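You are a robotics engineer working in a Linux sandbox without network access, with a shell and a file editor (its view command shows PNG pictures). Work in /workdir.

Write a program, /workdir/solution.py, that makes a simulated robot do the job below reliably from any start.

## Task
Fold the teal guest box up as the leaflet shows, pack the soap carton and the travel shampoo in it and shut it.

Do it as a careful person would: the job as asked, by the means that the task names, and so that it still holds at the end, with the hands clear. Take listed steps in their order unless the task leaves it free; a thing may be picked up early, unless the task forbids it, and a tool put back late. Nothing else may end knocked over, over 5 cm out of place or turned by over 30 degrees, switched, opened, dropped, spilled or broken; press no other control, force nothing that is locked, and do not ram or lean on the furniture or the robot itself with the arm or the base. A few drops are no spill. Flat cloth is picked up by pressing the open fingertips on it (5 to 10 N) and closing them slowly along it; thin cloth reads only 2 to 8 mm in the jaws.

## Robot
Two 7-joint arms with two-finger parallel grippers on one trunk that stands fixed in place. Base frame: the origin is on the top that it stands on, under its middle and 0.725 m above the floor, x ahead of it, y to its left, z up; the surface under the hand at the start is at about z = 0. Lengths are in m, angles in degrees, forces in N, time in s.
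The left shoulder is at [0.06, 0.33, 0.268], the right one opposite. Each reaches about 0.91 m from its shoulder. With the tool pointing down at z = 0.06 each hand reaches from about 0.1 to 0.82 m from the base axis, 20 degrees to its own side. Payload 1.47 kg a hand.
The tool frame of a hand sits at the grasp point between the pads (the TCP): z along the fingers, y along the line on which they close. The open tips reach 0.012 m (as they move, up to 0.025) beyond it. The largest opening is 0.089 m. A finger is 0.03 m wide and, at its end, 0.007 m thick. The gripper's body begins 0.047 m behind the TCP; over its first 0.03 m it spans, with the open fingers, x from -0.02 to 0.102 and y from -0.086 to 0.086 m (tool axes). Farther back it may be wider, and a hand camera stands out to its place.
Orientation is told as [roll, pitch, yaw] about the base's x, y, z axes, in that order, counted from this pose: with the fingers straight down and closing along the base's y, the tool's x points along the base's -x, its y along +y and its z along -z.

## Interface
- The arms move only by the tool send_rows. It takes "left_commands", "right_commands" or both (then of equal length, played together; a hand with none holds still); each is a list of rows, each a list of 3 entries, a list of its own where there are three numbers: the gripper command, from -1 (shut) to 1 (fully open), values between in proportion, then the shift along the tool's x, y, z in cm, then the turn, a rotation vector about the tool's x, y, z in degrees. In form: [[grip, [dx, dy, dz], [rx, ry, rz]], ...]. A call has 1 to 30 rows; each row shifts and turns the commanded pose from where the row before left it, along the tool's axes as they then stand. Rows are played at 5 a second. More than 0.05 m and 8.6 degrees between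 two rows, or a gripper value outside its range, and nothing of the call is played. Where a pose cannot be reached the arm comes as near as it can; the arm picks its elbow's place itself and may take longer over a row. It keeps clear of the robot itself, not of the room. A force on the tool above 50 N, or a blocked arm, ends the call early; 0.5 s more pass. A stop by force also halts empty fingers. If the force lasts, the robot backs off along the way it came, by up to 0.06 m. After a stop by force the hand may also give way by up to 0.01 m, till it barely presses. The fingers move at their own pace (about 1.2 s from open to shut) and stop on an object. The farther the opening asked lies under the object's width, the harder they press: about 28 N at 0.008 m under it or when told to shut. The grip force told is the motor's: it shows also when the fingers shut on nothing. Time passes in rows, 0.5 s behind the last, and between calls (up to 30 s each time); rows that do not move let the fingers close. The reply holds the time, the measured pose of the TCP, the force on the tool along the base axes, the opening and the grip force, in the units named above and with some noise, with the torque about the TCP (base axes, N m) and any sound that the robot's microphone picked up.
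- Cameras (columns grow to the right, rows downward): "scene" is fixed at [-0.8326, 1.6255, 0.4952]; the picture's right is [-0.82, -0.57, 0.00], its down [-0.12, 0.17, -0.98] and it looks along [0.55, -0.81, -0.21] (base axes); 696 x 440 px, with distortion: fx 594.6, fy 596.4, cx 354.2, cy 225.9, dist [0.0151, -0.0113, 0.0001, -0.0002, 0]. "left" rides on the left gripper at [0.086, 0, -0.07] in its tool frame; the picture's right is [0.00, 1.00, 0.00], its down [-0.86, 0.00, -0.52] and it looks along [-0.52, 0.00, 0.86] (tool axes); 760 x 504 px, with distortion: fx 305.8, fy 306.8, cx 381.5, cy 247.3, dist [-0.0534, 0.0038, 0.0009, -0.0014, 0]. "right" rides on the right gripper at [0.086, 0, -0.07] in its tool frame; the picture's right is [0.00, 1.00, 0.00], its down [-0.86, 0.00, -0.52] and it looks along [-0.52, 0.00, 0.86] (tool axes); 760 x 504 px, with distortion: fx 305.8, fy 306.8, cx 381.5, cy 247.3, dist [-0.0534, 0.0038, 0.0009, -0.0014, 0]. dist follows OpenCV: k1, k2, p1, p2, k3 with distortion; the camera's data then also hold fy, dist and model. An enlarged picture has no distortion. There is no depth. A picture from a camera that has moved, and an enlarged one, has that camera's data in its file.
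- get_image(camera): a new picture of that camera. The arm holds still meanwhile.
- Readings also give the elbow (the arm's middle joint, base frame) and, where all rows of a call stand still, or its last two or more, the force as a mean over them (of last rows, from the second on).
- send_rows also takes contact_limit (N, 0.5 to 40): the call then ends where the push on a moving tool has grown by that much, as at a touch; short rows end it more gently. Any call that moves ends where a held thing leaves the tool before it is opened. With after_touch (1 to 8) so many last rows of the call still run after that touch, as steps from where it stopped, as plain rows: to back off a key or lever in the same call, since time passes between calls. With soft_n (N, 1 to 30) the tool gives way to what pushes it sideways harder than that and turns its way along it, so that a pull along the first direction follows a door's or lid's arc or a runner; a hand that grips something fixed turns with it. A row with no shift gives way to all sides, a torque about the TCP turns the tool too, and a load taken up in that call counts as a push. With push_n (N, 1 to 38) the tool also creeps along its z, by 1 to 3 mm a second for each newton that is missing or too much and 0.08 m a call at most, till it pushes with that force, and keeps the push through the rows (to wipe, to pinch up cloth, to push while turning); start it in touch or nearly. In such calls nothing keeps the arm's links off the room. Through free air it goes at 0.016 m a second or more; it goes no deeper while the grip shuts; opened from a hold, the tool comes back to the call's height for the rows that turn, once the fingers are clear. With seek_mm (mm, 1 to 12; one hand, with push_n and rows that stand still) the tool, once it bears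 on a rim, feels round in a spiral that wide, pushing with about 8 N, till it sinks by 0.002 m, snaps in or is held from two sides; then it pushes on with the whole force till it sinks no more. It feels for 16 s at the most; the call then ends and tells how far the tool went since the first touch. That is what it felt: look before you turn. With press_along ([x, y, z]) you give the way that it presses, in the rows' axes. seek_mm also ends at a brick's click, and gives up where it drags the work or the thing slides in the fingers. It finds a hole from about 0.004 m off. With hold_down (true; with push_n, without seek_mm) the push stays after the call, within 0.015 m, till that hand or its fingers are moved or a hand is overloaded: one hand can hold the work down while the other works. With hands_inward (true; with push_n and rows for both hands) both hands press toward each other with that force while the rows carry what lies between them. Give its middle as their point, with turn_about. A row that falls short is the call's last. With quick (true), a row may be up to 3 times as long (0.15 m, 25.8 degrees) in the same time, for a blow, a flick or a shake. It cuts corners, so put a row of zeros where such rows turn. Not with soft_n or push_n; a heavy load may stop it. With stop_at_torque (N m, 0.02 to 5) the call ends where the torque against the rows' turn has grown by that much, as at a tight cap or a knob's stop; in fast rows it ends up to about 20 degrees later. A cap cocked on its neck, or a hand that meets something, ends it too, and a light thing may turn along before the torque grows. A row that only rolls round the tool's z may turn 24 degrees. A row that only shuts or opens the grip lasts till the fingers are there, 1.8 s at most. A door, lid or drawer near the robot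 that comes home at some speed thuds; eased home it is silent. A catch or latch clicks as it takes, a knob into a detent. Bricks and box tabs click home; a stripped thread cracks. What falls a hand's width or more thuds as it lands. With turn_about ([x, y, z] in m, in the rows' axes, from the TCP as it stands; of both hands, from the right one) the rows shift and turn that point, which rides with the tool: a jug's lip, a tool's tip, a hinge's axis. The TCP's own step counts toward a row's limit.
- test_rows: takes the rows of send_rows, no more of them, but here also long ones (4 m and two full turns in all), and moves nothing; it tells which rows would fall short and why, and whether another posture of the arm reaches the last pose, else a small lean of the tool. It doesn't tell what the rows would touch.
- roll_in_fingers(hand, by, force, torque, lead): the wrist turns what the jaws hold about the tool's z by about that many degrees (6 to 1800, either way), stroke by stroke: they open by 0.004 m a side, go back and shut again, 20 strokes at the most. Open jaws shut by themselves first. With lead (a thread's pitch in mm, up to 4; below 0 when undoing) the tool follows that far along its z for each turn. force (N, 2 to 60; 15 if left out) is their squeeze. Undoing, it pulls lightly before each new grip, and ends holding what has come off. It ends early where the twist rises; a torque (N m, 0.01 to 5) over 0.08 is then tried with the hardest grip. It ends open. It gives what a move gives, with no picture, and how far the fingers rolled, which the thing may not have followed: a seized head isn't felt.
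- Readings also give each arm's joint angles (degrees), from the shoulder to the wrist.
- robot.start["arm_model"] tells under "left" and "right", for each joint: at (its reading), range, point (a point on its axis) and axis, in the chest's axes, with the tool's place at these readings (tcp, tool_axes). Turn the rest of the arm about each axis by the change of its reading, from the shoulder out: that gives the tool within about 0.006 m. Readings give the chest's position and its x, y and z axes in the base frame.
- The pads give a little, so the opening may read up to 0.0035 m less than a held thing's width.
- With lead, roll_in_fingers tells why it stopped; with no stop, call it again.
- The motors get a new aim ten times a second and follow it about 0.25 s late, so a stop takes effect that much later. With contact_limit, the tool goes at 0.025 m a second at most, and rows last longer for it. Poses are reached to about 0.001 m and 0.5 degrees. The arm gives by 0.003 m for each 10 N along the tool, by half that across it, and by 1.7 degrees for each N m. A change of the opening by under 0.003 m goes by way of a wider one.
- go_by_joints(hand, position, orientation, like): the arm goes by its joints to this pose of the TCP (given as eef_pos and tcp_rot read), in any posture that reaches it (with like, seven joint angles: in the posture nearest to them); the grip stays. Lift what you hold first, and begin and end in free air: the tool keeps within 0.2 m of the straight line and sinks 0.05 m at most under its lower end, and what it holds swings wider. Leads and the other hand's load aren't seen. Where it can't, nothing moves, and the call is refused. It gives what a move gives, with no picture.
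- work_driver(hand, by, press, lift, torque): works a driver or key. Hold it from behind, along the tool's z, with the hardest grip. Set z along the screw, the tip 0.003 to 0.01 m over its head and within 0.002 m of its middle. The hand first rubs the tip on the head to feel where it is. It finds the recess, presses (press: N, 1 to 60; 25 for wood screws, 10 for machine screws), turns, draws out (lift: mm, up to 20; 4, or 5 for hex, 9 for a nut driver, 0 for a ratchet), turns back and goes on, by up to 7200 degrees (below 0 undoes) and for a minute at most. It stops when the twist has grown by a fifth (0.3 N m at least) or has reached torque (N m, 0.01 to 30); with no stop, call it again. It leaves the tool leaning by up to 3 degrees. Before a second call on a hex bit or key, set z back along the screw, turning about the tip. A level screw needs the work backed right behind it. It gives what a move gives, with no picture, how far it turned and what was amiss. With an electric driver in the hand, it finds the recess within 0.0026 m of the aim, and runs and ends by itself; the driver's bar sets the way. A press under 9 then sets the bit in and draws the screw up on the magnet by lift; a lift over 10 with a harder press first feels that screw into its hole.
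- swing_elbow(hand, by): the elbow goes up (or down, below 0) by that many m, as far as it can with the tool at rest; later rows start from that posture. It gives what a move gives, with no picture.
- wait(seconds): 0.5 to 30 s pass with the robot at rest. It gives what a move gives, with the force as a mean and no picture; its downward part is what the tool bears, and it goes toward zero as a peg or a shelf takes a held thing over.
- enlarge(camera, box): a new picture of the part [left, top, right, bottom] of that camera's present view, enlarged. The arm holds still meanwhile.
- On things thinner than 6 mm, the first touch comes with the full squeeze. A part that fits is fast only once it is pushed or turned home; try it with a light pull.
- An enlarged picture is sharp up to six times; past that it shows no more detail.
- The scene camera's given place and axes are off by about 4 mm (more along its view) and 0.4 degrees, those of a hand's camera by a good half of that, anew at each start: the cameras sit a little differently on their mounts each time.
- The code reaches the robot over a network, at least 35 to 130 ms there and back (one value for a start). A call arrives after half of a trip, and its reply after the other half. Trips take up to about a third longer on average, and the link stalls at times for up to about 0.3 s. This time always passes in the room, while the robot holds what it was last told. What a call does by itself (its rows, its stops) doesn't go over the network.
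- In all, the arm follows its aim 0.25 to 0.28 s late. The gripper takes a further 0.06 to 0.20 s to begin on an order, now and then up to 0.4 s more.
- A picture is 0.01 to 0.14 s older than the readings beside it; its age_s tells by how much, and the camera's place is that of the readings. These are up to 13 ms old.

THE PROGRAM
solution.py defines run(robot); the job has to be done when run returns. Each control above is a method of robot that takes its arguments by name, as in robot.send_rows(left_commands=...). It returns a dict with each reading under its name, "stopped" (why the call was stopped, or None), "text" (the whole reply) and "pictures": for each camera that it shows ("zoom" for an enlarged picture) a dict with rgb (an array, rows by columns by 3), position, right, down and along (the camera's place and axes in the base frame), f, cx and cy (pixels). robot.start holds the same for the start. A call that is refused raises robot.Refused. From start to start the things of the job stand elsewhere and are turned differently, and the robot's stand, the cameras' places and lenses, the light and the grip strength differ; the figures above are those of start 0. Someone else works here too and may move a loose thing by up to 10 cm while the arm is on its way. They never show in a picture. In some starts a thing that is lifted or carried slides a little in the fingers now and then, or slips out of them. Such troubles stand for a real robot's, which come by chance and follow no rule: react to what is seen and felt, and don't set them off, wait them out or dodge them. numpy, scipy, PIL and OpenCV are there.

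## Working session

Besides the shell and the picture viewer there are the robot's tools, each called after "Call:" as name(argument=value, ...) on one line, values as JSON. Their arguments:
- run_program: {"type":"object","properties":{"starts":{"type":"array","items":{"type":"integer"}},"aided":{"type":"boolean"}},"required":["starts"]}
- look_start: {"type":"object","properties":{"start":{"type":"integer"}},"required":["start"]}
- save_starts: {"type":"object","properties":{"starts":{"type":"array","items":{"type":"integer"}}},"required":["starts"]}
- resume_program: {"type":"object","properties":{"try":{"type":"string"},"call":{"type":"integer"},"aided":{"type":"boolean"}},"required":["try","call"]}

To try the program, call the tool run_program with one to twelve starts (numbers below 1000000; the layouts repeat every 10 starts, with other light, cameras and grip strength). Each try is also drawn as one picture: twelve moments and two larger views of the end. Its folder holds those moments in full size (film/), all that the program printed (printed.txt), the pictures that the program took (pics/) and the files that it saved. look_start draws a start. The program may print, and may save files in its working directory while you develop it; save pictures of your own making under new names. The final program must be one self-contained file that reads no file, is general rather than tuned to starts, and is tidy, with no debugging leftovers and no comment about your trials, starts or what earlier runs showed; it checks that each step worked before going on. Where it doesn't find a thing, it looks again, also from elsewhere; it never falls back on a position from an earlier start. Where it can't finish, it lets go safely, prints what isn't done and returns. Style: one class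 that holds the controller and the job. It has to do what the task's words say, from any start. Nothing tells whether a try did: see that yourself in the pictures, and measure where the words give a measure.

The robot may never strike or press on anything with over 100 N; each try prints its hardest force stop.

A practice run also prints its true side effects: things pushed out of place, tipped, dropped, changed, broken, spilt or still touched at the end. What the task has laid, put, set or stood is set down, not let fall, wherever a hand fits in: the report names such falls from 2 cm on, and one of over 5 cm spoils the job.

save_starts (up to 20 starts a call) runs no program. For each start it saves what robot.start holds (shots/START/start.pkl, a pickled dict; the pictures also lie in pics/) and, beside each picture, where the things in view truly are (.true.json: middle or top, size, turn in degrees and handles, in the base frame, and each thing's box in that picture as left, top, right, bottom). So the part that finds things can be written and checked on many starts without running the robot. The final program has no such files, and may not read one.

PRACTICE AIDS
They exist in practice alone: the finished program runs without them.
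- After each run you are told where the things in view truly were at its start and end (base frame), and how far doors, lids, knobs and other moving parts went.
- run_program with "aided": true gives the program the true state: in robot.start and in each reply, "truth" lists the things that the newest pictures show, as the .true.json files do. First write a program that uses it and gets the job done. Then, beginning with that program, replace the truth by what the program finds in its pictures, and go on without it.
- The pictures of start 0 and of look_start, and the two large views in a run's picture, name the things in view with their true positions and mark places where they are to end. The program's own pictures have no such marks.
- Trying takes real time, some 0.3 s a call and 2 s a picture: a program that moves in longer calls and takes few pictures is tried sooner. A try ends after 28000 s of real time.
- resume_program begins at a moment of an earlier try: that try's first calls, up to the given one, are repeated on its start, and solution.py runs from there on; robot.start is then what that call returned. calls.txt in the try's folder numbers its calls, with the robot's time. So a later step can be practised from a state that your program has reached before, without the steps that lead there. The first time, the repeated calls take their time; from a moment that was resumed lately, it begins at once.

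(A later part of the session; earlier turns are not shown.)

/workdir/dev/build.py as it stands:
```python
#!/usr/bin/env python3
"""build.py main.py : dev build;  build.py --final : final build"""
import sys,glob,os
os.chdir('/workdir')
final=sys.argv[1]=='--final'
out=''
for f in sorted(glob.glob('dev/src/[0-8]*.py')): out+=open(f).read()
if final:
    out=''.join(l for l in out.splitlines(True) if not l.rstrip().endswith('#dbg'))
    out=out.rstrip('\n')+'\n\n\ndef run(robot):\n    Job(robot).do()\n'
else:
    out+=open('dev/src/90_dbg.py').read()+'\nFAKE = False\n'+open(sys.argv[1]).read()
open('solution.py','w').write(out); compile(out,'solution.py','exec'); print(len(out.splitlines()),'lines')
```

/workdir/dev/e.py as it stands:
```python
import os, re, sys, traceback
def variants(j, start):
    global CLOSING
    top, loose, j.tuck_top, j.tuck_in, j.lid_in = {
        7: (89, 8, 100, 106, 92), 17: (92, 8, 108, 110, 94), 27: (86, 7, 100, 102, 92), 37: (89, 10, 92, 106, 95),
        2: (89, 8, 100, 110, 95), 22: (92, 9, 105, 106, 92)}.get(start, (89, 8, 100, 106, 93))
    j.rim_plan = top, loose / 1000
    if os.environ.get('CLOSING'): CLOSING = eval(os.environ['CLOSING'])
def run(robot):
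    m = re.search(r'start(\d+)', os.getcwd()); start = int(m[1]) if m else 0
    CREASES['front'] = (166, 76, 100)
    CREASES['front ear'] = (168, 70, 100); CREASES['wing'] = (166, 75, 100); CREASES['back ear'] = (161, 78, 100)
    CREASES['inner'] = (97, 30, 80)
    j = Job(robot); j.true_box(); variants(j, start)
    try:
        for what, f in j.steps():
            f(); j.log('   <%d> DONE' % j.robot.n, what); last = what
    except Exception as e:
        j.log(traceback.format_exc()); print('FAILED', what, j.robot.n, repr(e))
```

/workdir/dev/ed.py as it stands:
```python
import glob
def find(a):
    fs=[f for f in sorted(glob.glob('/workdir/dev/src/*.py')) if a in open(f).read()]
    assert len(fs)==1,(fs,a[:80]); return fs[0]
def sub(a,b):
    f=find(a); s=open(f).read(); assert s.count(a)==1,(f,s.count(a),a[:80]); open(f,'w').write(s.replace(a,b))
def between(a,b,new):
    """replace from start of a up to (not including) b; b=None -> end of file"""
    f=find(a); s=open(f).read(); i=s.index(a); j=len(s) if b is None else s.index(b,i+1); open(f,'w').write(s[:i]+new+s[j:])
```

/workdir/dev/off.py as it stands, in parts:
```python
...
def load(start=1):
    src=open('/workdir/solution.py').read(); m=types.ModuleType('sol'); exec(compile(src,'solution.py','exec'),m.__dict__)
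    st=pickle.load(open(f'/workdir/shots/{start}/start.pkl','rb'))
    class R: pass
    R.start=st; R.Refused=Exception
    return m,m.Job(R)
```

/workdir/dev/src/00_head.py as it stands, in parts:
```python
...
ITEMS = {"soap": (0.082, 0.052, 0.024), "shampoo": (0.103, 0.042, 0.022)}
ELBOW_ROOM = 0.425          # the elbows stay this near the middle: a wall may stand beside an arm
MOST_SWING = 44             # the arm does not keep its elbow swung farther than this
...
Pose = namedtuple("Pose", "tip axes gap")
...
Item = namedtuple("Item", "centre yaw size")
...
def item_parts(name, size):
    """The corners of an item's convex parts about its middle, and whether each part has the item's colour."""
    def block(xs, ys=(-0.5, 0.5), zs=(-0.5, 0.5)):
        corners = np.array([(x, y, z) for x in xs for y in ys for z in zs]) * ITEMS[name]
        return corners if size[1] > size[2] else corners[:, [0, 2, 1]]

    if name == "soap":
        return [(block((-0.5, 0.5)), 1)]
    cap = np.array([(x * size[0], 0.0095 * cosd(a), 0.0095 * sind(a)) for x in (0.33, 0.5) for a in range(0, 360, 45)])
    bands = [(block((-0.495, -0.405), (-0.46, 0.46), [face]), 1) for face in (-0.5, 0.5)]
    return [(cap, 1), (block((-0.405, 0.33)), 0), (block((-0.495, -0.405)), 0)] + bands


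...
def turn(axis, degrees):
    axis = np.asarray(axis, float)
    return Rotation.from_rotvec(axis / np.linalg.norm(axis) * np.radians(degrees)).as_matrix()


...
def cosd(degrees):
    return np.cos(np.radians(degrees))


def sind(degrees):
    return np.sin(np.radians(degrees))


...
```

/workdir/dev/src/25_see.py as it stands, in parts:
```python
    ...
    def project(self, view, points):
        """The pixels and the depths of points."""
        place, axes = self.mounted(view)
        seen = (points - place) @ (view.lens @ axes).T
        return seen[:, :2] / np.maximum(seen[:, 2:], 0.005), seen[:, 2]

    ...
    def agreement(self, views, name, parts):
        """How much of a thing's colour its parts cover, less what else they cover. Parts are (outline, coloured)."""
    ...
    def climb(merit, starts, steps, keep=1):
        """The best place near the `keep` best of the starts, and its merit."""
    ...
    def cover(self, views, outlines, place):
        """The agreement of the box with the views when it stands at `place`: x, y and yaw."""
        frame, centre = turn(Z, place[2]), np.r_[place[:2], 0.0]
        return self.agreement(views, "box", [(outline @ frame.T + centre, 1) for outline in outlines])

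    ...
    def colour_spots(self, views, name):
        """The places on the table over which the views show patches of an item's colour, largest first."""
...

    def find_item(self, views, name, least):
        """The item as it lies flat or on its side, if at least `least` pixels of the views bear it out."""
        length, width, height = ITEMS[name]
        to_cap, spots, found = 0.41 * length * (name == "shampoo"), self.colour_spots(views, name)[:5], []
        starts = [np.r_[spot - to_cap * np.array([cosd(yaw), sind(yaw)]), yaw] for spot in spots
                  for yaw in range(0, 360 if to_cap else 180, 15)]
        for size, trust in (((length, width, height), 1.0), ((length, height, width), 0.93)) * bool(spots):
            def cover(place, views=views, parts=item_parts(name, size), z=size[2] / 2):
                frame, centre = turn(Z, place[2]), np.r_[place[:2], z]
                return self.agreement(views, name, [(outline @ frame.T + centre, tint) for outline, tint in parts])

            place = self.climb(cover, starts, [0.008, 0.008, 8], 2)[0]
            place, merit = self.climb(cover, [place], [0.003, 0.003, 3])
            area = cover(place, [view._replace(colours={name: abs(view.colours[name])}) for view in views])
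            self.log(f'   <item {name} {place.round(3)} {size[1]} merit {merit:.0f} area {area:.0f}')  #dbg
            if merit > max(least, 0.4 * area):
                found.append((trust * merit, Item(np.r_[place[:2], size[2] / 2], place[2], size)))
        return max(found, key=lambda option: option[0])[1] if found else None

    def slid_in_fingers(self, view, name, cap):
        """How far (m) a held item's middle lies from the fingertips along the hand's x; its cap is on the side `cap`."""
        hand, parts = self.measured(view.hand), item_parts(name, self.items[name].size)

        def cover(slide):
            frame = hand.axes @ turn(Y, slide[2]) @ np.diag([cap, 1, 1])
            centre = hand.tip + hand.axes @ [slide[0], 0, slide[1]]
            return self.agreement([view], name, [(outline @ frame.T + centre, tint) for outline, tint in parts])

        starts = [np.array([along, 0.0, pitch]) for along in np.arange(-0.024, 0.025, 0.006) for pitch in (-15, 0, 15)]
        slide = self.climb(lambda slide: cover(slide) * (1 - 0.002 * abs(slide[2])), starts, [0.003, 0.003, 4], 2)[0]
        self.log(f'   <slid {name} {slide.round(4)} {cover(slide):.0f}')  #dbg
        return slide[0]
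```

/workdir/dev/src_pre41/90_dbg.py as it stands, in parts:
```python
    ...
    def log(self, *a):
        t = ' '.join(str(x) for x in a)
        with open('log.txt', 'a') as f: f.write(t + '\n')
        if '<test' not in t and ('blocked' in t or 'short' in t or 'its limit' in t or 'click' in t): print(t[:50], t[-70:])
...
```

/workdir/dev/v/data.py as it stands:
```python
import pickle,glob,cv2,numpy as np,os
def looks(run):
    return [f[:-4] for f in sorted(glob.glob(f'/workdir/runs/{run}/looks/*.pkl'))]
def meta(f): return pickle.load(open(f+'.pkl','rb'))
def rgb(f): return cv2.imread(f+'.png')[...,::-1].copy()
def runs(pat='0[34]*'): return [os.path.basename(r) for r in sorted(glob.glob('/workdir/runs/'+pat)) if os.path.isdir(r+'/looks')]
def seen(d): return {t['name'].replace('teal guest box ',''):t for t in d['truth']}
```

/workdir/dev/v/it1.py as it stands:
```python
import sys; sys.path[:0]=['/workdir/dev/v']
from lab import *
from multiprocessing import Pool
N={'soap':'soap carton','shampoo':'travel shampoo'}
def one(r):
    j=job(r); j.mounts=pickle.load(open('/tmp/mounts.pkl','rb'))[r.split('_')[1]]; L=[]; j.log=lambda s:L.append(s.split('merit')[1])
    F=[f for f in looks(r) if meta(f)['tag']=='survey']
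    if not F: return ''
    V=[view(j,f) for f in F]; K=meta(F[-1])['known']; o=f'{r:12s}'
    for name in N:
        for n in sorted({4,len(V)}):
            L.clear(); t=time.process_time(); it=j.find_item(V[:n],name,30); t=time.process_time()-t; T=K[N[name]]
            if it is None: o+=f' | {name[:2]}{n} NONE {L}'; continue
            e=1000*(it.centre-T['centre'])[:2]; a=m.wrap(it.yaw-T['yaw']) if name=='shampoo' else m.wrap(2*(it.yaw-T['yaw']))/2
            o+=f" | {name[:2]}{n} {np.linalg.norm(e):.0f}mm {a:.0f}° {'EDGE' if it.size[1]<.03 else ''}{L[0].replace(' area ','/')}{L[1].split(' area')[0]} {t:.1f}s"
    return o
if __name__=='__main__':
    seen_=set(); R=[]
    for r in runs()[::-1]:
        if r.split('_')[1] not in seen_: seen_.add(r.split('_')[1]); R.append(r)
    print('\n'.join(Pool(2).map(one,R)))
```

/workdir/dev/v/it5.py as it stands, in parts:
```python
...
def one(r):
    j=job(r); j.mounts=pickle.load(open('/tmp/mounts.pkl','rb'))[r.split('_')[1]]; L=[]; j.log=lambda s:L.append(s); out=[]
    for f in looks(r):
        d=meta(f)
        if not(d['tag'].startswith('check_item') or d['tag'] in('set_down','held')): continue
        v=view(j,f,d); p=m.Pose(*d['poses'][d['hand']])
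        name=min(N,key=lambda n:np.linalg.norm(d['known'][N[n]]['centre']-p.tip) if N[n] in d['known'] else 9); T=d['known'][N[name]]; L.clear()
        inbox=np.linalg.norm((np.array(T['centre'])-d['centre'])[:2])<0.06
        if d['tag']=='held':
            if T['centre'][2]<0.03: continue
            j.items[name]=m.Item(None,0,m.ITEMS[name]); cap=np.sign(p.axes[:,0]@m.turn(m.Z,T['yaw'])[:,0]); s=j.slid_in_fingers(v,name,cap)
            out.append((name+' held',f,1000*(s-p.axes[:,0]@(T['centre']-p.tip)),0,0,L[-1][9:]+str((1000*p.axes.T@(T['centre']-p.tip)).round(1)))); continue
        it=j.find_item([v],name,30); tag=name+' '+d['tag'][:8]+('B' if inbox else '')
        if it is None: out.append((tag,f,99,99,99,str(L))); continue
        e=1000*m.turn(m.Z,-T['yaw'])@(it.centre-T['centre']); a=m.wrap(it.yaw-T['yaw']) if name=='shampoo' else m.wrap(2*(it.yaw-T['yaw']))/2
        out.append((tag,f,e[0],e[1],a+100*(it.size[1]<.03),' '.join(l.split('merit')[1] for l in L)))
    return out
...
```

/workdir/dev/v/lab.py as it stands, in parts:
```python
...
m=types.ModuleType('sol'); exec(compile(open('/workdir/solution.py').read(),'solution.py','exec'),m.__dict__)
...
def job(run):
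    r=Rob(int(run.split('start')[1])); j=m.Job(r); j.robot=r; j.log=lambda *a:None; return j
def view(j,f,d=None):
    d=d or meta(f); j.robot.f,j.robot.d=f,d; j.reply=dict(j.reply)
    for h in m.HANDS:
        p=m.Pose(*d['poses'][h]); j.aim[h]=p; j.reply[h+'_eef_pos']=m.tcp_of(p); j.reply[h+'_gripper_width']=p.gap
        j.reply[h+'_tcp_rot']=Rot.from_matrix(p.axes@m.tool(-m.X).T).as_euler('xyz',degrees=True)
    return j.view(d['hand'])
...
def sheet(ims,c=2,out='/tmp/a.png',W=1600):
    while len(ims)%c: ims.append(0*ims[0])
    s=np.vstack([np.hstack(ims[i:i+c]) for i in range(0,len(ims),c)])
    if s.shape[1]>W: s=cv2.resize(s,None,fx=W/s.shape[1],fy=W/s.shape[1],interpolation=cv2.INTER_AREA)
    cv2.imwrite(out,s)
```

```bash
cd /workdir/dev; cat > v/it6.py <<'EOF'
import sys; sys.path[:0]=['/workdir/dev/v']
from lab import *
ims=[]
for r in runs('04*')+runs('03[6-9]*'):
    j=None
    for f in looks(r):
        d=meta(f); p=m.Pose(*d['poses'][d['hand']]); T=d['known'].get('travel shampoo')
        if d['tag']=='held' and T and np.linalg.norm(T['centre']-p.tip)<0.012 and abs(T['centre'][1])<0.1:
            j=job(r); j.mounts=pickle.load(open('/tmp/mounts.pkl','rb'))[r.split('_')[1]]; L=[]; j.log=L.append
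            v=view(j,f,d); j.items['shampoo']=m.Item(None,0,m.ITEMS['shampoo']); cap=np.sign(p.axes[:,0]@m.turn(m.Z,T['yaw'])[:,0]); s=j.slid_in_fingers(v,'shampoo',cap)
            print(r,cap,round(1000*(s-p.axes[:,0]@(T['centre']-p.tip)),1),L[-1][17:],(1000*p.axes.T@(T['centre']-p.tip)).round(1),T['tilt'])
            if len(ims)<2 or (cap<0 and len(ims)<4):
                im=cv2.undistort(rgb(f),v.lens,np.array(d['cam']['dist']))[...,::-1].copy()
                for o,t in m.item_parts('shampoo',m.ITEMS['shampoo']): cv2.polylines(im,[cv2.convexHull(np.int32(j.project(v,o@m.turn(m.Z,T['yaw']).T+T['centre'])[0]))],True,(0,0,255),1)
                ims.append(im)
for f in ('036_start5/looks/037','036_start5/looks/047'):
    f='/workdir/runs/'+f; d=meta(f); print(d['known']['travel shampoo']); ims.append(rgb(f)[...,::-1].copy())
sheet(ims,2)
EOF
python3 v/it6.py
```

```text
040_start1 1.0 -1.7 [-0.0011  0.0021  0.7412] 3752 [ 0.6 -0.6 -0.6] 0
040_start17 1.0 -1.2 [-0.0009  0.0019  1.4258] 4209 [ 0.3 -0.2 -0.5] 0
040_start2 1.0 -2.4 [-0.0025  0.0026  0.8435] 3562 [-0.1  0.1  0.4] 0
040_start22 1.0 -0.9 [-0.0005  0.0012  1.2412] 3624 [ 0.4 -0.2 -0.4] 0
040_start27 1.0 0.3 [ 0.0001 -0.0002  2.2483] 3758 [-0.1 -0.1 -0.8] 0
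040_start3 1.0 -2.2 [-0.0023  0.002   1.0368] 2985 [-0.2  0.5 -0.7] 0
040_start37 1.0 -2.3 [-0.003   0.0021  0.0672] 4269 [-0.8  0.5 -0.4] 0
040_start6 1.0 -2.7 [-0.0021  0.0028  0.907 ] 3666 [ 0.6  0.2 -0.5] 0
040_start7 1.0 -0.9 [-0.0003  0.0004  1.2405] 3869 [ 0.7 -0.5 -1.5] 0
037_start12 1.0 -1.4 [-0.002   0.001   0.9487] 3415 [-0.6 -0.   0. ] 0
039_start12 1.0 -2.2 [-0.0008  0.003   1.1947] 3568 [ 1.5 -0.2  0.6] 0Traceback (most recent call last):
  File "/workdir/dev/v/it6.py", line 7, in <module>
    d=meta(f); p=m.Pose(*d['poses'][d['hand']]); T=d['known'].get('travel shampoo')
                         ~~~~~~~~~~^^^^^^^^^^^
KeyError: 'scene'
```

View /tmp/a.png

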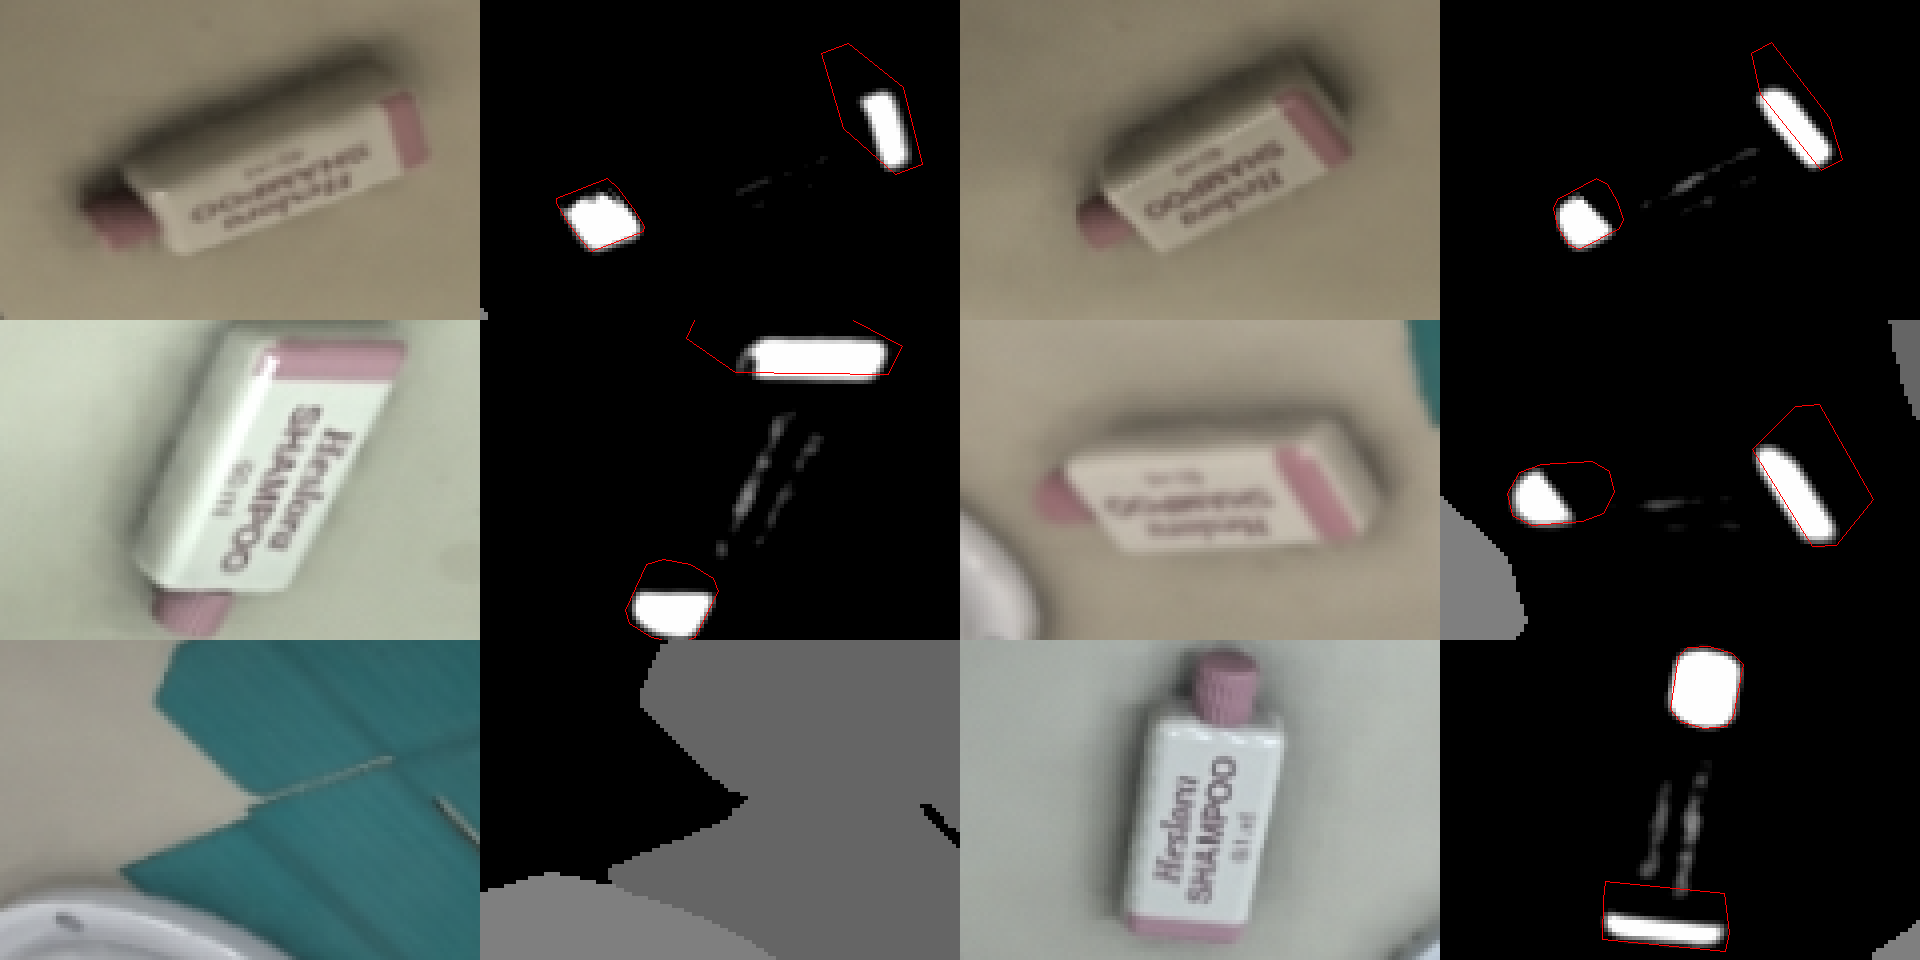

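```bash
cd /workdir/dev; sed -i "s/        d=meta(f); p=m.Pose/        d=meta(f)\n        if d['hand']=='scene': continue\n        p=m.Pose/" v/it6.py; python3 v/it6.py | tail -6
```

```text
039_start27 1.0 -1.8 [-0.0021  0.0021  0.5998] 3735 [-0.3 -0.2 -0.1] 0
039_start37 1.0 -1.9 [-0.0025  0.0007  0.5959] 4395 [-0.6 -0.3 -1.9] 0
039_start6 1.0 -2.2 [-0.0028  0.0015  1.5912] 3575 [-0.6  0.2 -0.3] 0
039_start7 1.0 -1.8 [-0.0012 -0.0002  1.3836] 3945 [ 0.6 -0.1 -2.7] 0
{'name': 'travel shampoo', 'centre': [0.109, 0.173, 0.011], 'size': [0.103, 0.042, 0.022], 'yaw': 95.0, 'tilt': 0, 'foot_top_z': [0.0, 0.022]}
{'name': 'travel shampoo', 'centre': [0.29, -0.345, 0.011], 'size': [0.103, 0.042, 0.022], 'yaw': 90.0, 'tilt': 0, 'foot_top_z': [0.0, 0.022]}
```

View /tmp/a.png

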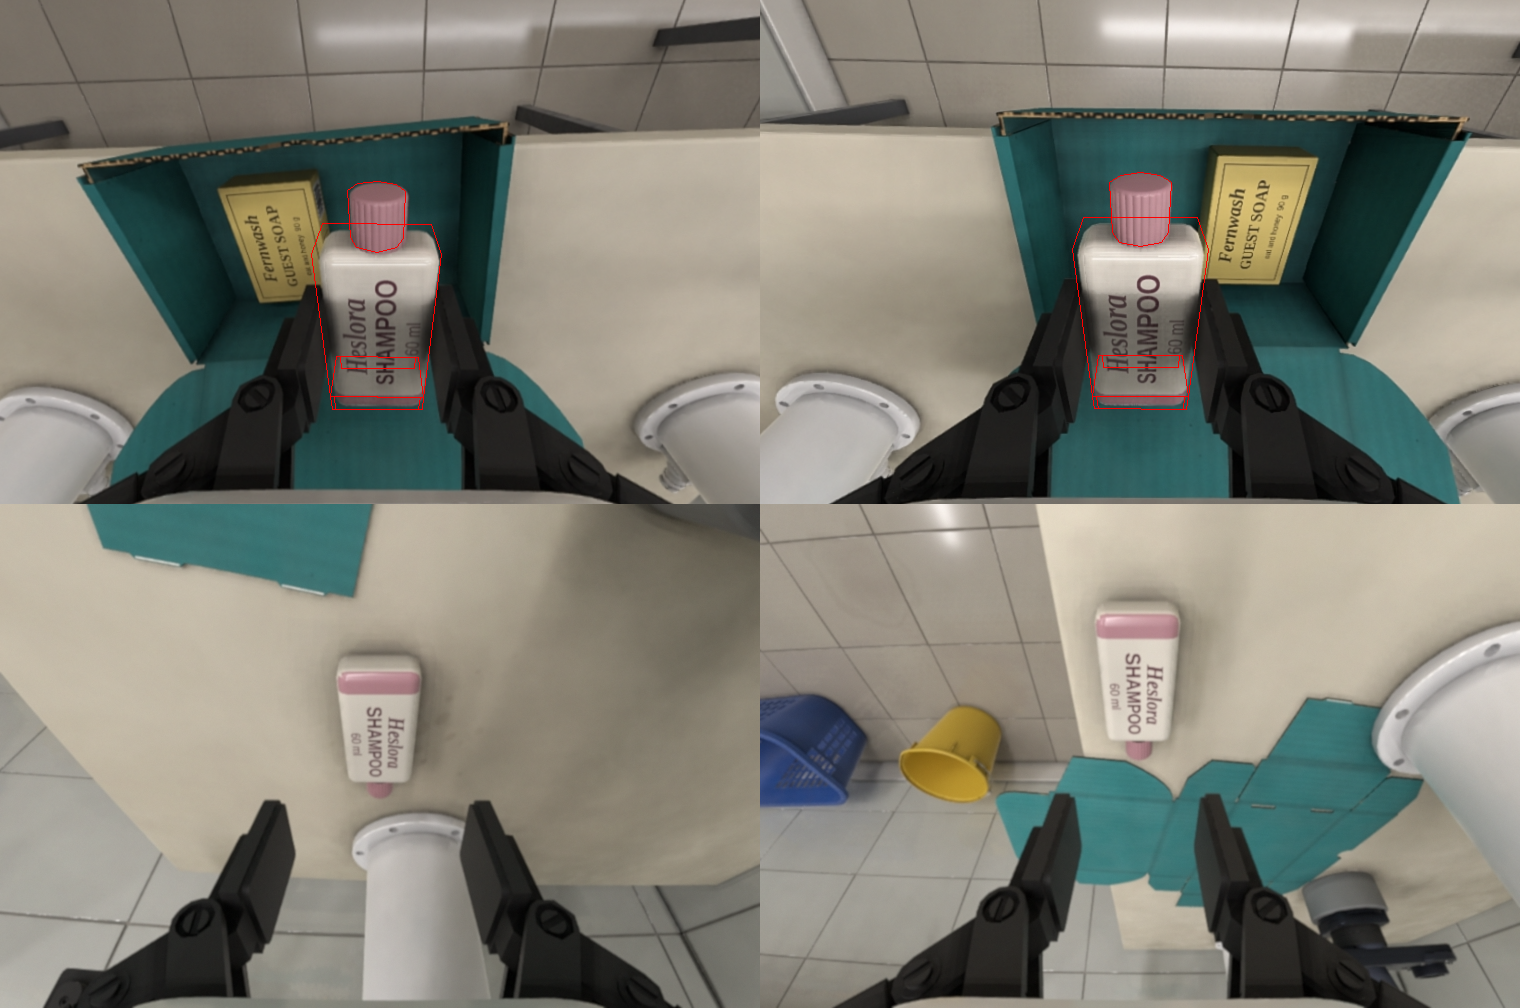

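```bash
cd /workdir/dev; python3 - <<'EOF'
from ed import *
between('''        length, width, height = ITEMS[name]
        to_cap''','''            def cover(place, views=views''','''        length, width, height = self.items[name].size if name in self.items else ITEMS[name]
        spots, found = self.colour_spots(views, name)[:5], []
        starts = [np.r_[spot - offset * length * np.array([cosd(yaw), sind(yaw)]), yaw] for spot in spots
                  for offset in ((0.42, -0.4) if name == "shampoo" else (0.1,)) for yaw in range(0, 360, 12)]
        for size, trust in (((length, width, height), 1.0), ((length, height, width), 0.78)) * bool(spots):
''')
sub('place = self.climb(cover, starts, [0.008, 0.008, 8], 2)[0]','place = self.climb(cover, starts, [0.008, 0.008, 8], 4)[0]')
sub('0.0095 * cosd(a), 0.0095 * sind(a)','0.009 * cosd(a), 0.009 * sind(a)')
sub('cover(slide) * (1 - 0.002 * abs(slide[2]))','cover(slide) * (1 - abs(slide) @ [0, 5, 0.002])')
EOF
python3 build.py dev/e.py; python3 v/it1.py | cut -c1-200 | grep -o "^[^|]*\|sh[45] [^|]*" | paste -s | sed 's/\t0/\n0/g' | cut -c1-120; python3 v/it5.py | grep -v "held\|shampoo \[\|soap \["; python3 v/it6.py | cut -c1-80 | head -12
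```

```text
1716 lines
040_start9   	sh4 0mm -1°  141/158 0 0.3s 	sh5 1mm -0°  320/350 2 0.5s
040_start7   	sh4 3mm -2°  602/625 119 0.4s
040_start6   	sh4 87mm -179°  138/154 131 0.3s 	sh5 2mm 2°  381/553 98 0.4s
040_start4   	sh4 1mm 0°  1632/1769 416 0.6s 	sh5 1mm 0°  1632/1769 416 0.7s
040_start37  	sh4 2mm -2°  584/621 72 0.4s
040_start3   	sh4 1mm 1°  341/361 14 0.3s 	sh5 2mm 1°  660/705 15 0.5s
040_start27  	sh4 2mm -2°  592/609 104 0.4s
040_start22  	sh4 2mm 1°  343/472 280 0.3s 	sh5 2mm 0°  638/848 283 0.5s
040_start2   	sh4 0mm 0°  479/565 356 0.3s 	sh5 1mm 1°  790/945 343 0.5s
040_start17  	sh4 2mm -2°  571/605 105 0.3s
040_start1   	sh4 8mm -8°  169/183 2 0.2s 	sh5 2mm 2°  435/455 8 0.4s
039_start12  	sh4 1mm 2°  361/466 278 0.3s 	sh5 1mm 1°  646/874 271 0.5s
039_start11  	sh4 5mm 8°  170/180 6 0.2s 	sh5 1mm 2°  447/470 57 0.4s
037_start57  	sh4 2mm -2°  562/595 111 0.4s
037_start47  	sh4 2mm -1°  559/604 81 0.4s
036_start8   	sh4 1mm 1°  535/656 372 0.4s 	sh5 2mm 1°  882/1068 459 0.5s
036_start5   	sh4 1mm 1°  1555/1696 837 0.6s 	sh5 1mm 1°  1555/1696 837 0.6s
036_start0   	sh4 1mm -1°  1489/1724 204 0.6s 	sh5 1mm -1°  1489/1724 201 0.6s
shampoo check_it 36 med [ 1.7  0.4 -0. ] p90 [44.3  2.2 51. ]  1066 area 1066  1307 area 1349
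     040_start1/402 [ 86.6   0.1 178. ]  1066 area 1066  1307 area 1349
     040_start2/413 [  85.5    7.  -171.6]  1071 area 1071  1214 area 1330
     036_start0/022 [ 88.3  -2.2 176.8]  1058 area 1060  1170 area 1329
     039_start4/092 [99 99 99] []
shampoo set_down 19 med [ 1.2  0.1 -0.3] p90 [3.1 1.8 1.9]  1242 area 1475  823 area 881
shampoo set_downB 15 med [-0.2 -0.6 -0.1] p90 [0.9 2.  1.1]  1048 area 1525  880 area 1046
soap check_it 75 med [-0.7 -0.1  0.2] p90 [4.2 1.3 0.7]  12252 area 12301  6863 area 10023
     040_start17/013 [-6.5  0.2 -0.1]  7147 area 7656  4771 area 8647
     040_start7/015 [-5.4  0.9  0.4]  6860 area 7328  4593 area 8532
     036_start7/014 [-4.9  1.3  0.2]  6769 area 7270  4500 area 8445
     037_start57/014 [-6.4  0.9  0.2]  6871 area 7407  4590 area 8380
     038_start17/013 [-6.4  0.3  0.2]  7169 area 7719  4800 area 8823
     038_start7/014 [-4.7  0.7  0.6]  6711 area 7257  4434 area 8248
soap set_down 55 med [-0.6 -0.3  0. ] p90 [1.7 1.1 0.6]  10669 area 10864  5962 area 8358
soap set_downB 15 med [-1.9 -0.5  0.1] p90 [2.9 1.1 0.5]  10771 area 10881  6893 area 7701
040_start1 1.0 -0.5 [ 0.0001 -0.0001  1.3264] 3748 [ 0.6 -0.6 -0.6] 0
040_start17 1.0 -0.1 [0.0002 0.     2.4977] 4224 [ 0.3 -0.2 -0.5] 0
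040_start2 1.0 -1.4 [-0.0015  0.001   1.9825] 3532 [-0.1  0.1  0.4] 0
040_start22 1.0 -0.5 [-0.0001  0.0003  1.9524] 3597 [ 0.4 -0.2 -0.4] 0
040_start27 1.0 -0.6 [-0.0007  0.0006  2.4619] 3754 [-0.1 -0.1 -0.8] 0
040_start3 1.0 -0.7 [-0.0009 -0.      2.4151] 2904 [-0.2  0.5 -0.7] 0
040_start37 1.0 -0.5 [-0.0013 -0.0001  1.9948] 4278 [-0.8  0.5 -0.4] 0
040_start6 1.0 -1.8 [-0.0012  0.0013  2.2362] 3752 [ 0.6  0.2 -0.5] 0
040_start7 1.0 -0.5 [ 0.0002 -0.      2.1243] 3823 [ 0.7 -0.5 -1.5] 0
037_start12 1.0 -0.1 [-0.0007 -0.0003  2.7723] 3403 [-0.6 -0.   0. ] 0
039_start12 1.0 -0.4 [0.001  0.     3.4905] 3542 [ 1.5 -0.2  0.6] 0
039_start27 1.0 -0.5 [-0.0008  0.0004  1.7891] 3710 [-0.3 -0.2 -0.1] 0
```

```bash
cd /workdir/dev; python3 - <<'EOF'
from ed import *
between('''    def find_item(self, views, name, least):''','''    def slid_in_fingers''','''    def fit_item(self, views, name, size, starts):
        """The best place for an item near the starts: how many pixels bear it out, and the item."""
        parts = item_parts(name, size)

        def cover(place, views=views):
            frame, centre = turn(Z, place[2]), np.r_[place[:2], size[2] / 2]
            return self.agreement(views, name, [(outline @ frame.T + centre, tint) for outline, tint in parts])

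        place = self.climb(cover, starts, [0.008, 0.008, 8], 4)[0]
        place, merit = self.climb(cover, [place], [0.003, 0.003, 3])
        area = cover(place, [view._replace(colours={name: abs(view.colours[name])}) for view in views])
        self.log(f'   <item {name} {place.round(3)} {size[1]} merit {merit:.0f} area {area:.0f}')  #dbg
        return merit * (merit > 0.4 * area), Item(np.r_[place[:2], size[2] / 2], place[2], size)

    def find_item(self, views, name):
        """Notes where an item lies, flat or on its side. False if the views do not show enough of it."""
        known, spots = self.items.get(name), self.colour_spots(views, name)[:5]
        if not spots:
            return False
        length, width, height = known.size if known else ITEMS[name]
        starts = [np.r_[spot - offset * length * np.array([cosd(yaw), sind(yaw)]), yaw] for spot in spots
                  for offset in ((0.42, -0.4) if name == "shampoo" else (0.1,)) for yaw in range(0, 360, 12)]
        guesses = [(1.0, (length, width, height), starts), (0.78, (length, height, width), starts)]
        if known:
            guesses.append((1.25, known.size, [np.r_[known.centre[:2], known.yaw]]))
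        found = [(trust, *self.fit_item(views, name, size, starts)) for trust, size, starts in guesses]
        _, merit, item = max(found, key=lambda option: option[0] * option[1])
        if merit > ENOUGH_OF[name]:
            self.items[name] = item
        return merit > ENOUGH_OF[name]

''')
sub('''ELBOW_ROOM = ''','''ENOUGH_OF = {"soap": 2000, "shampoo": 260}      # pixels of its colour that place an item well
ELBOW_ROOM = ''')
s=open('v/it5.py').read()
s=s.replace("it=j.find_item([v],name,30);","j.items={name:m.Item(np.array(d['items'][name][0])+[.004,-.004,0],T['yaw']+4,m.ITEMS[name])}; it=j.items[name] if j.find_item([v],name) else None; it=it and j.items[name];")
open('v/it5.py','w').write(s)
EOF
python3 build.py dev/e.py; python3 v/it5.py | grep -v "held\|shampoo \[\|soap \["
```

```text
1729 lines
shampoo check_it 36 med [1.6 0.1 0.1] p90 [3.  2.  1.9]  1066 area 1066  1307 area 1349  936 area 1661
     039_start4/092 [99 99 99] []
shampoo set_down 19 med [ 1.3 -0.7 -0.2] p90 [3.2 2.  2. ]  1242 area 1475  823 area 881  1240 area 1471
     040_start2/409 [-0.3 -6.3  8.9]  1692 area 2065  1860 area 1921  1527 area 2052
shampoo set_downB 15 med [-0.3 -1.1  0.7] p90 [1.3 2.1 0.9]  1048 area 1525  880 area 1046  1048 area 1525
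soap check_it 75 med [-0.6  0.   0.2] p90 [2.  1.3 0.8]  12252 area 12301  6863 area 10023  12243 area 12321
soap set_down 55 med [-0.7 -0.2  0. ] p90 [1.9 1.1 0.7]  10669 area 10864  5962 area 8358  10648 area 10885
soap set_downB 15 med [-1.8 -0.6  0.2] p90 [2.9 1.1 0.5]  10771 area 10881  6893 area 7701  10770 area 10877
```

```bash
cd /workdir; grep -h "<refused" runs/039_*/log.txt runs/040_*/log.txt | cut -c1-120 | sort | uniq -c | head; grep -c "<test" runs/040_*/log.txt | tr '\n' ' '; grep -h "!!!!" runs/040_*/printed.txt | cut -c1-150; grep -h "passed its limit\|blocked" runs/040_*/log.txt | cut -c1-60,150-300 | sed 's/^\[[0-9]* [0-9]*s\] //' | cut -c1-170 | head -30
```

```text
      7    <refused left [0.2895 0.345  0.06  ] it found no way there; nothing moved
      1    <refused right [ 0.1346 -0.2168  0.1207] it found no way there; nothing moved
      1    <refused right [ 0.1346 -0.2168  0.1208] it found no way there; nothing moved
      7    <refused right [ 0.2895 -0.345   0.06  ] it found no way there; nothing moved
      2    <refused right [0.0996 0.1506 0.1   ] it found no way there; nothing moved
runs/040_start1/log.txt:12 runs/040_start17/log.txt:12 runs/040_start2/log.txt:14 runs/040_start22/log.txt:12 runs/040_start27/log.txt:12 runs/040_start3/log.txt:18 runs/040_start37/log.txt:12 runs/040_start4/log.txt:29 runs/040_start6/log.txt:18 runs/040_start7/log.txt:12 runs/040_start9/log.txt:3 press_against<lever<fold_flap l p=[0.206 0.187 0. 24 -21  23 176  26  31 112] row 3 (right hand): the force on the tool passed its limit at 56 N 
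press_against<lever<fold_flap l p=[0.208 0.183 0.[ 24 -20  24 176  26  31 112] row 3 (right hand): the force on the tool passed its limit at 53 N 
press_against<lever<fold_flap l p=[0.208 0.168 0. 24 -18  25 174  26  30 115] row 3 (right hand): the force on the tool passed its limit at 52 N 
press_on<hold_down<pin_for r p=[ 0.224 -0.046  0.   1  23 149] row 4 (right hand): the force on the tool passed its limit at 54 N 
press_on<hold_down<pin_for r p=[ 0.152 -0.051  0.00  40  27 134] row 2 (right hand): the force on the tool passed its limit at 50 N 
press_against<lever<fold_flap l p=[0.208 0.177 0. -21  30 175  30  30 112] row 3 (right hand): the force on the tool passed its limit at 53 N 
press_against<lever<fold_flap l p=[0.208 0.177 0. -21  30 175  30  30 112] row 1 (right hand): the force on the tool passed its limit at 53 N 
press_against<lever<fold_flap l p=[ 0.22   0.184 j=[ 19 -22  31 176  30  28 112] row 3 (right hand): the force on the tool passed its limit at 58 N 
press_against<lever<fold_flap l p=[0.219 0.179 0. -21  32 176  30  27 113] row 1 (right hand): the force on the tool passed its limit at 55 N 
press_against<lever<fold_flap l p=[0.206 0.182 0. 39 -20   5 177  13  28 122] row 3 (right hand): the force on the tool passed its limit at 57 N 
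press_against<lever<fold_flap l p=[0.208 0.186 0. 25 -22  23 176  25  31 113] row 3 (right hand): the force on the tool passed its limit at 50 N 
press_against<lever<fold_flap l p=[0.209 0.186 0. -22  23 176  25  31 113] row 1 (right hand): the force on the tool passed its limit at 51 N 
pinch<carry<repeat l p=[0.377 0.149 0.06 ] b=[ 555 115] row 3 (left hand): the force on the tool passed its limit at 50 N 
drag<raise_a_handle<repeat l p=[0.167 0.097 0.002]  26  20  92] row 7 (left hand): the force on the tool passed its limit at 50 N 
```

```bash
cd /workdir; grep -h "fold_flap:\|DONE\|carry:\|drag:" runs/040_start4/log.txt runs/040_start2/log.txt runs/040_start1/log.txt | cut -c1-150 | head -60
```

```text
   <16> DONE find the box, the soap and the shampoo
   <63> DONE clear the work place
   <66> check_box<fold_flap: box=[0.18, 0.03, 0.001] yaw=27.0 tilt=0
   <90> fold_flap: box=[0.181, 0.029, 0.001] yaw=26.0 tilt=0 FW=81 LFE=-10 RFE=-10
   <90> DONE crease the front wall
   <106> carry: box=[0.26, 0.024, 0.001] yaw=90.0 tilt=0 FW=81 LFE=-10 RFE=-10
   <147> DONE crease the front ears
   <149> check_box<fold_flap: box=[0.29, 0.024, 0.001] yaw=90.0 tilt=0 FW=81 LFE=88 RFE=87
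   <179> fold_flap: box=[0.309, 0.082, 0.001] yaw=91.0 tilt=0 LFE=87 RFE=87
   <181> check_box<fold_flap: box=[0.31, 0.088, 0.001] yaw=91.0 tilt=0 LFE=87 RFE=87
   <202> fold_flap: box=[0.311, 0.091, 0.001] yaw=92.0 tilt=0 LFE=87 RBE=87 RFE=87
   <224> carry: box=[0.289, 0.024, 0.001] yaw=90.0 tilt=0 FW=81 LFE=87 RBE=86 RFE=87
   <227> check_box<fold_flap: box=[0.289, 0.024, 0.001] yaw=90.0 tilt=0 FW=81 LFE=87 RBE=86 RFE=87
   <245> fold_flap: box=[0.289, 0.025, 0.001] yaw=90.0 tilt=0 FW=81 LFE=87 RBE=86 RFE=87 RIW=40
   <261> check_box<fold_flap: box=[0.289, 0.026, 0.001] yaw=90.0 tilt=0 FW=81 LFE=87 RBE=86 RFE=87 RIW=14 ROW=24 RWT=50
   <281> fold_flap: box=[0.29, 0.024, 0.001] yaw=90.0 tilt=0 LBE=85 RBE=86 RFE=87 RIW=14 ROW=25 RWT=49
   <283> check_box<fold_flap: box=[0.29, 0.024, 0.001] yaw=90.0 tilt=0 LBE=85 RBE=86 RFE=87 RIW=14 ROW=25 RWT=49
   <303> fold_flap: box=[0.29, 0.024, 0.001] yaw=90.0 tilt=0 FW=81 LBE=85 LFE=87 LIW=38 RBE=86 RFE=87 RIW=14 ROW=25 RWT=49
   <317> DONE crease the back ears and the inner walls
    f(); j.log('   <%d> DONE' % j.robot.n, what); last = what
   <13> DONE find the box, the soap and the shampoo
   <41> DONE clear the work place
   <44> check_box<fold_flap: box=[0.145, 0.098, 0.001] yaw=108.0 tilt=0
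   <67> fold_flap: box=[0.144, 0.099, 0.001] yaw=108.0 tilt=0 FW=82 LFE=-28 RFE=-28
   <67> DONE crease the front wall
   <85> carry: box=[0.26, 0.024, 0.001] yaw=90.0 tilt=0 FW=82 LFE=-28 RFE=-28
   <121> DONE crease the front ears
   <123> check_box<fold_flap: box=[0.29, 0.024, 0.001] yaw=90.0 tilt=0 FW=82 LFE=88 RFE=88
   <153> fold_flap: box=[0.3, 0.024, 0.001] yaw=90.0 tilt=0 LFE=88
   <155> check_box<fold_flap: box=[0.301, 0.025, 0.001] yaw=90.0 tilt=0 LFE=88
   <177> fold_flap: box=[0.308, 0.025, 0.001] yaw=92.0 tilt=0 LFE=88
   <179> check_box<fold_flap: box=[0.308, 0.026, 0.001] yaw=92.0 tilt=0 LFE=88
   <201> fold_flap: box=[0.309, 0.028, 0.001] yaw=92.0 tilt=0 LFE=88 RBE=85
   <216> carry: box=[0.289, 0.026, 0.001] yaw=90.0 tilt=0 FW=82 LFE=88 RBE=85 RFE=88
   <219> check_box<fold_flap: box=[0.289, 0.026, 0.001] yaw=90.0 tilt=0 FW=82 LFE=88 RBE=85 RFE=88
   <239> fold_flap: box=[0.29, 0.026, 0.001] yaw=90.0 tilt=0 FW=82 LFE=88 RBE=85 RFE=88 RIW=39
   <255> check_box<fold_flap: box=[0.29, 0.027, 0.001] yaw=90.0 tilt=0 FW=82 LFE=88 RBE=84 RFE=88 RIW=13 ROW=26 RWT=50
   <274> fold_flap: box=[0.289, 0.026, 0.001] yaw=90.0 tilt=0 LBE=84 RBE=84 RFE=88 RIW=13 ROW=26 RWT=50
   <276> check_box<fold_flap: box=[0.289, 0.026, 0.001] yaw=90.0 tilt=0 LBE=84 RBE=84 RFE=88 RIW=13 ROW=26 RWT=50
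   <297> fold_flap: box=[0.29, 0.025, 0.001] yaw=90.0 tilt=0 FW=82 LBE=84 LFE=88 LIW=41 RBE=84 RFE=88 RIW=13 ROW=26 RWT=50
   <311> DONE crease the back ears and the inner walls
   <371> DONE set up and lock the walls
   <427> DONE pack the soap and the shampoo
   <473> DONE crease the lid's flaps
   <497> DONE shut the lid
   <15> DONE find the box, the soap and the shampoo
   <40> DONE clear the work place
   <42> check_box<drag: box=[0.199, 0.208, 0.001] yaw=73.0 tilt=0
   <48> drag: box=[0.19, 0.103, 0.001] yaw=67.0 tilt=0
   <50> check_box<fold_flap: box=[0.19, 0.103, 0.001] yaw=67.0 tilt=0
   <70> fold_flap: box=[0.19, 0.102, 0.001] yaw=67.0 tilt=0 FW=82 LFE=-24 RFE=-24
   <70> DONE crease the front wall
   <85> carry: box=[0.259, 0.025, 0.001] yaw=90.0 tilt=0 FW=82 LFE=-24 RFE=-24
   <122> DONE crease the front ears
   <124> check_box<fold_flap: box=[0.29, 0.027, 0.001] yaw=90.0 tilt=0 FW=83 LFE=86 RFE=86
   <160> fold_flap: box=[0.302, 0.014, 0.001] yaw=92.0 tilt=0 LFE=86
   <162> check_box<fold_flap: box=[0.302, 0.014, 0.001] yaw=92.0 tilt=0 LFE=86
   <188> fold_flap: box=[0.306, 0.02, 0.001] yaw=91.0 tilt=0 LFE=86
   <190> check_box<fold_flap: box=[0.306, 0.02, 0.001] yaw=91.0 tilt=0 LFE=86
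   <207> fold_flap: box=[0.306, 0.019, 0.001] yaw=91.0 tilt=0 LFE=86 RBE=84
```

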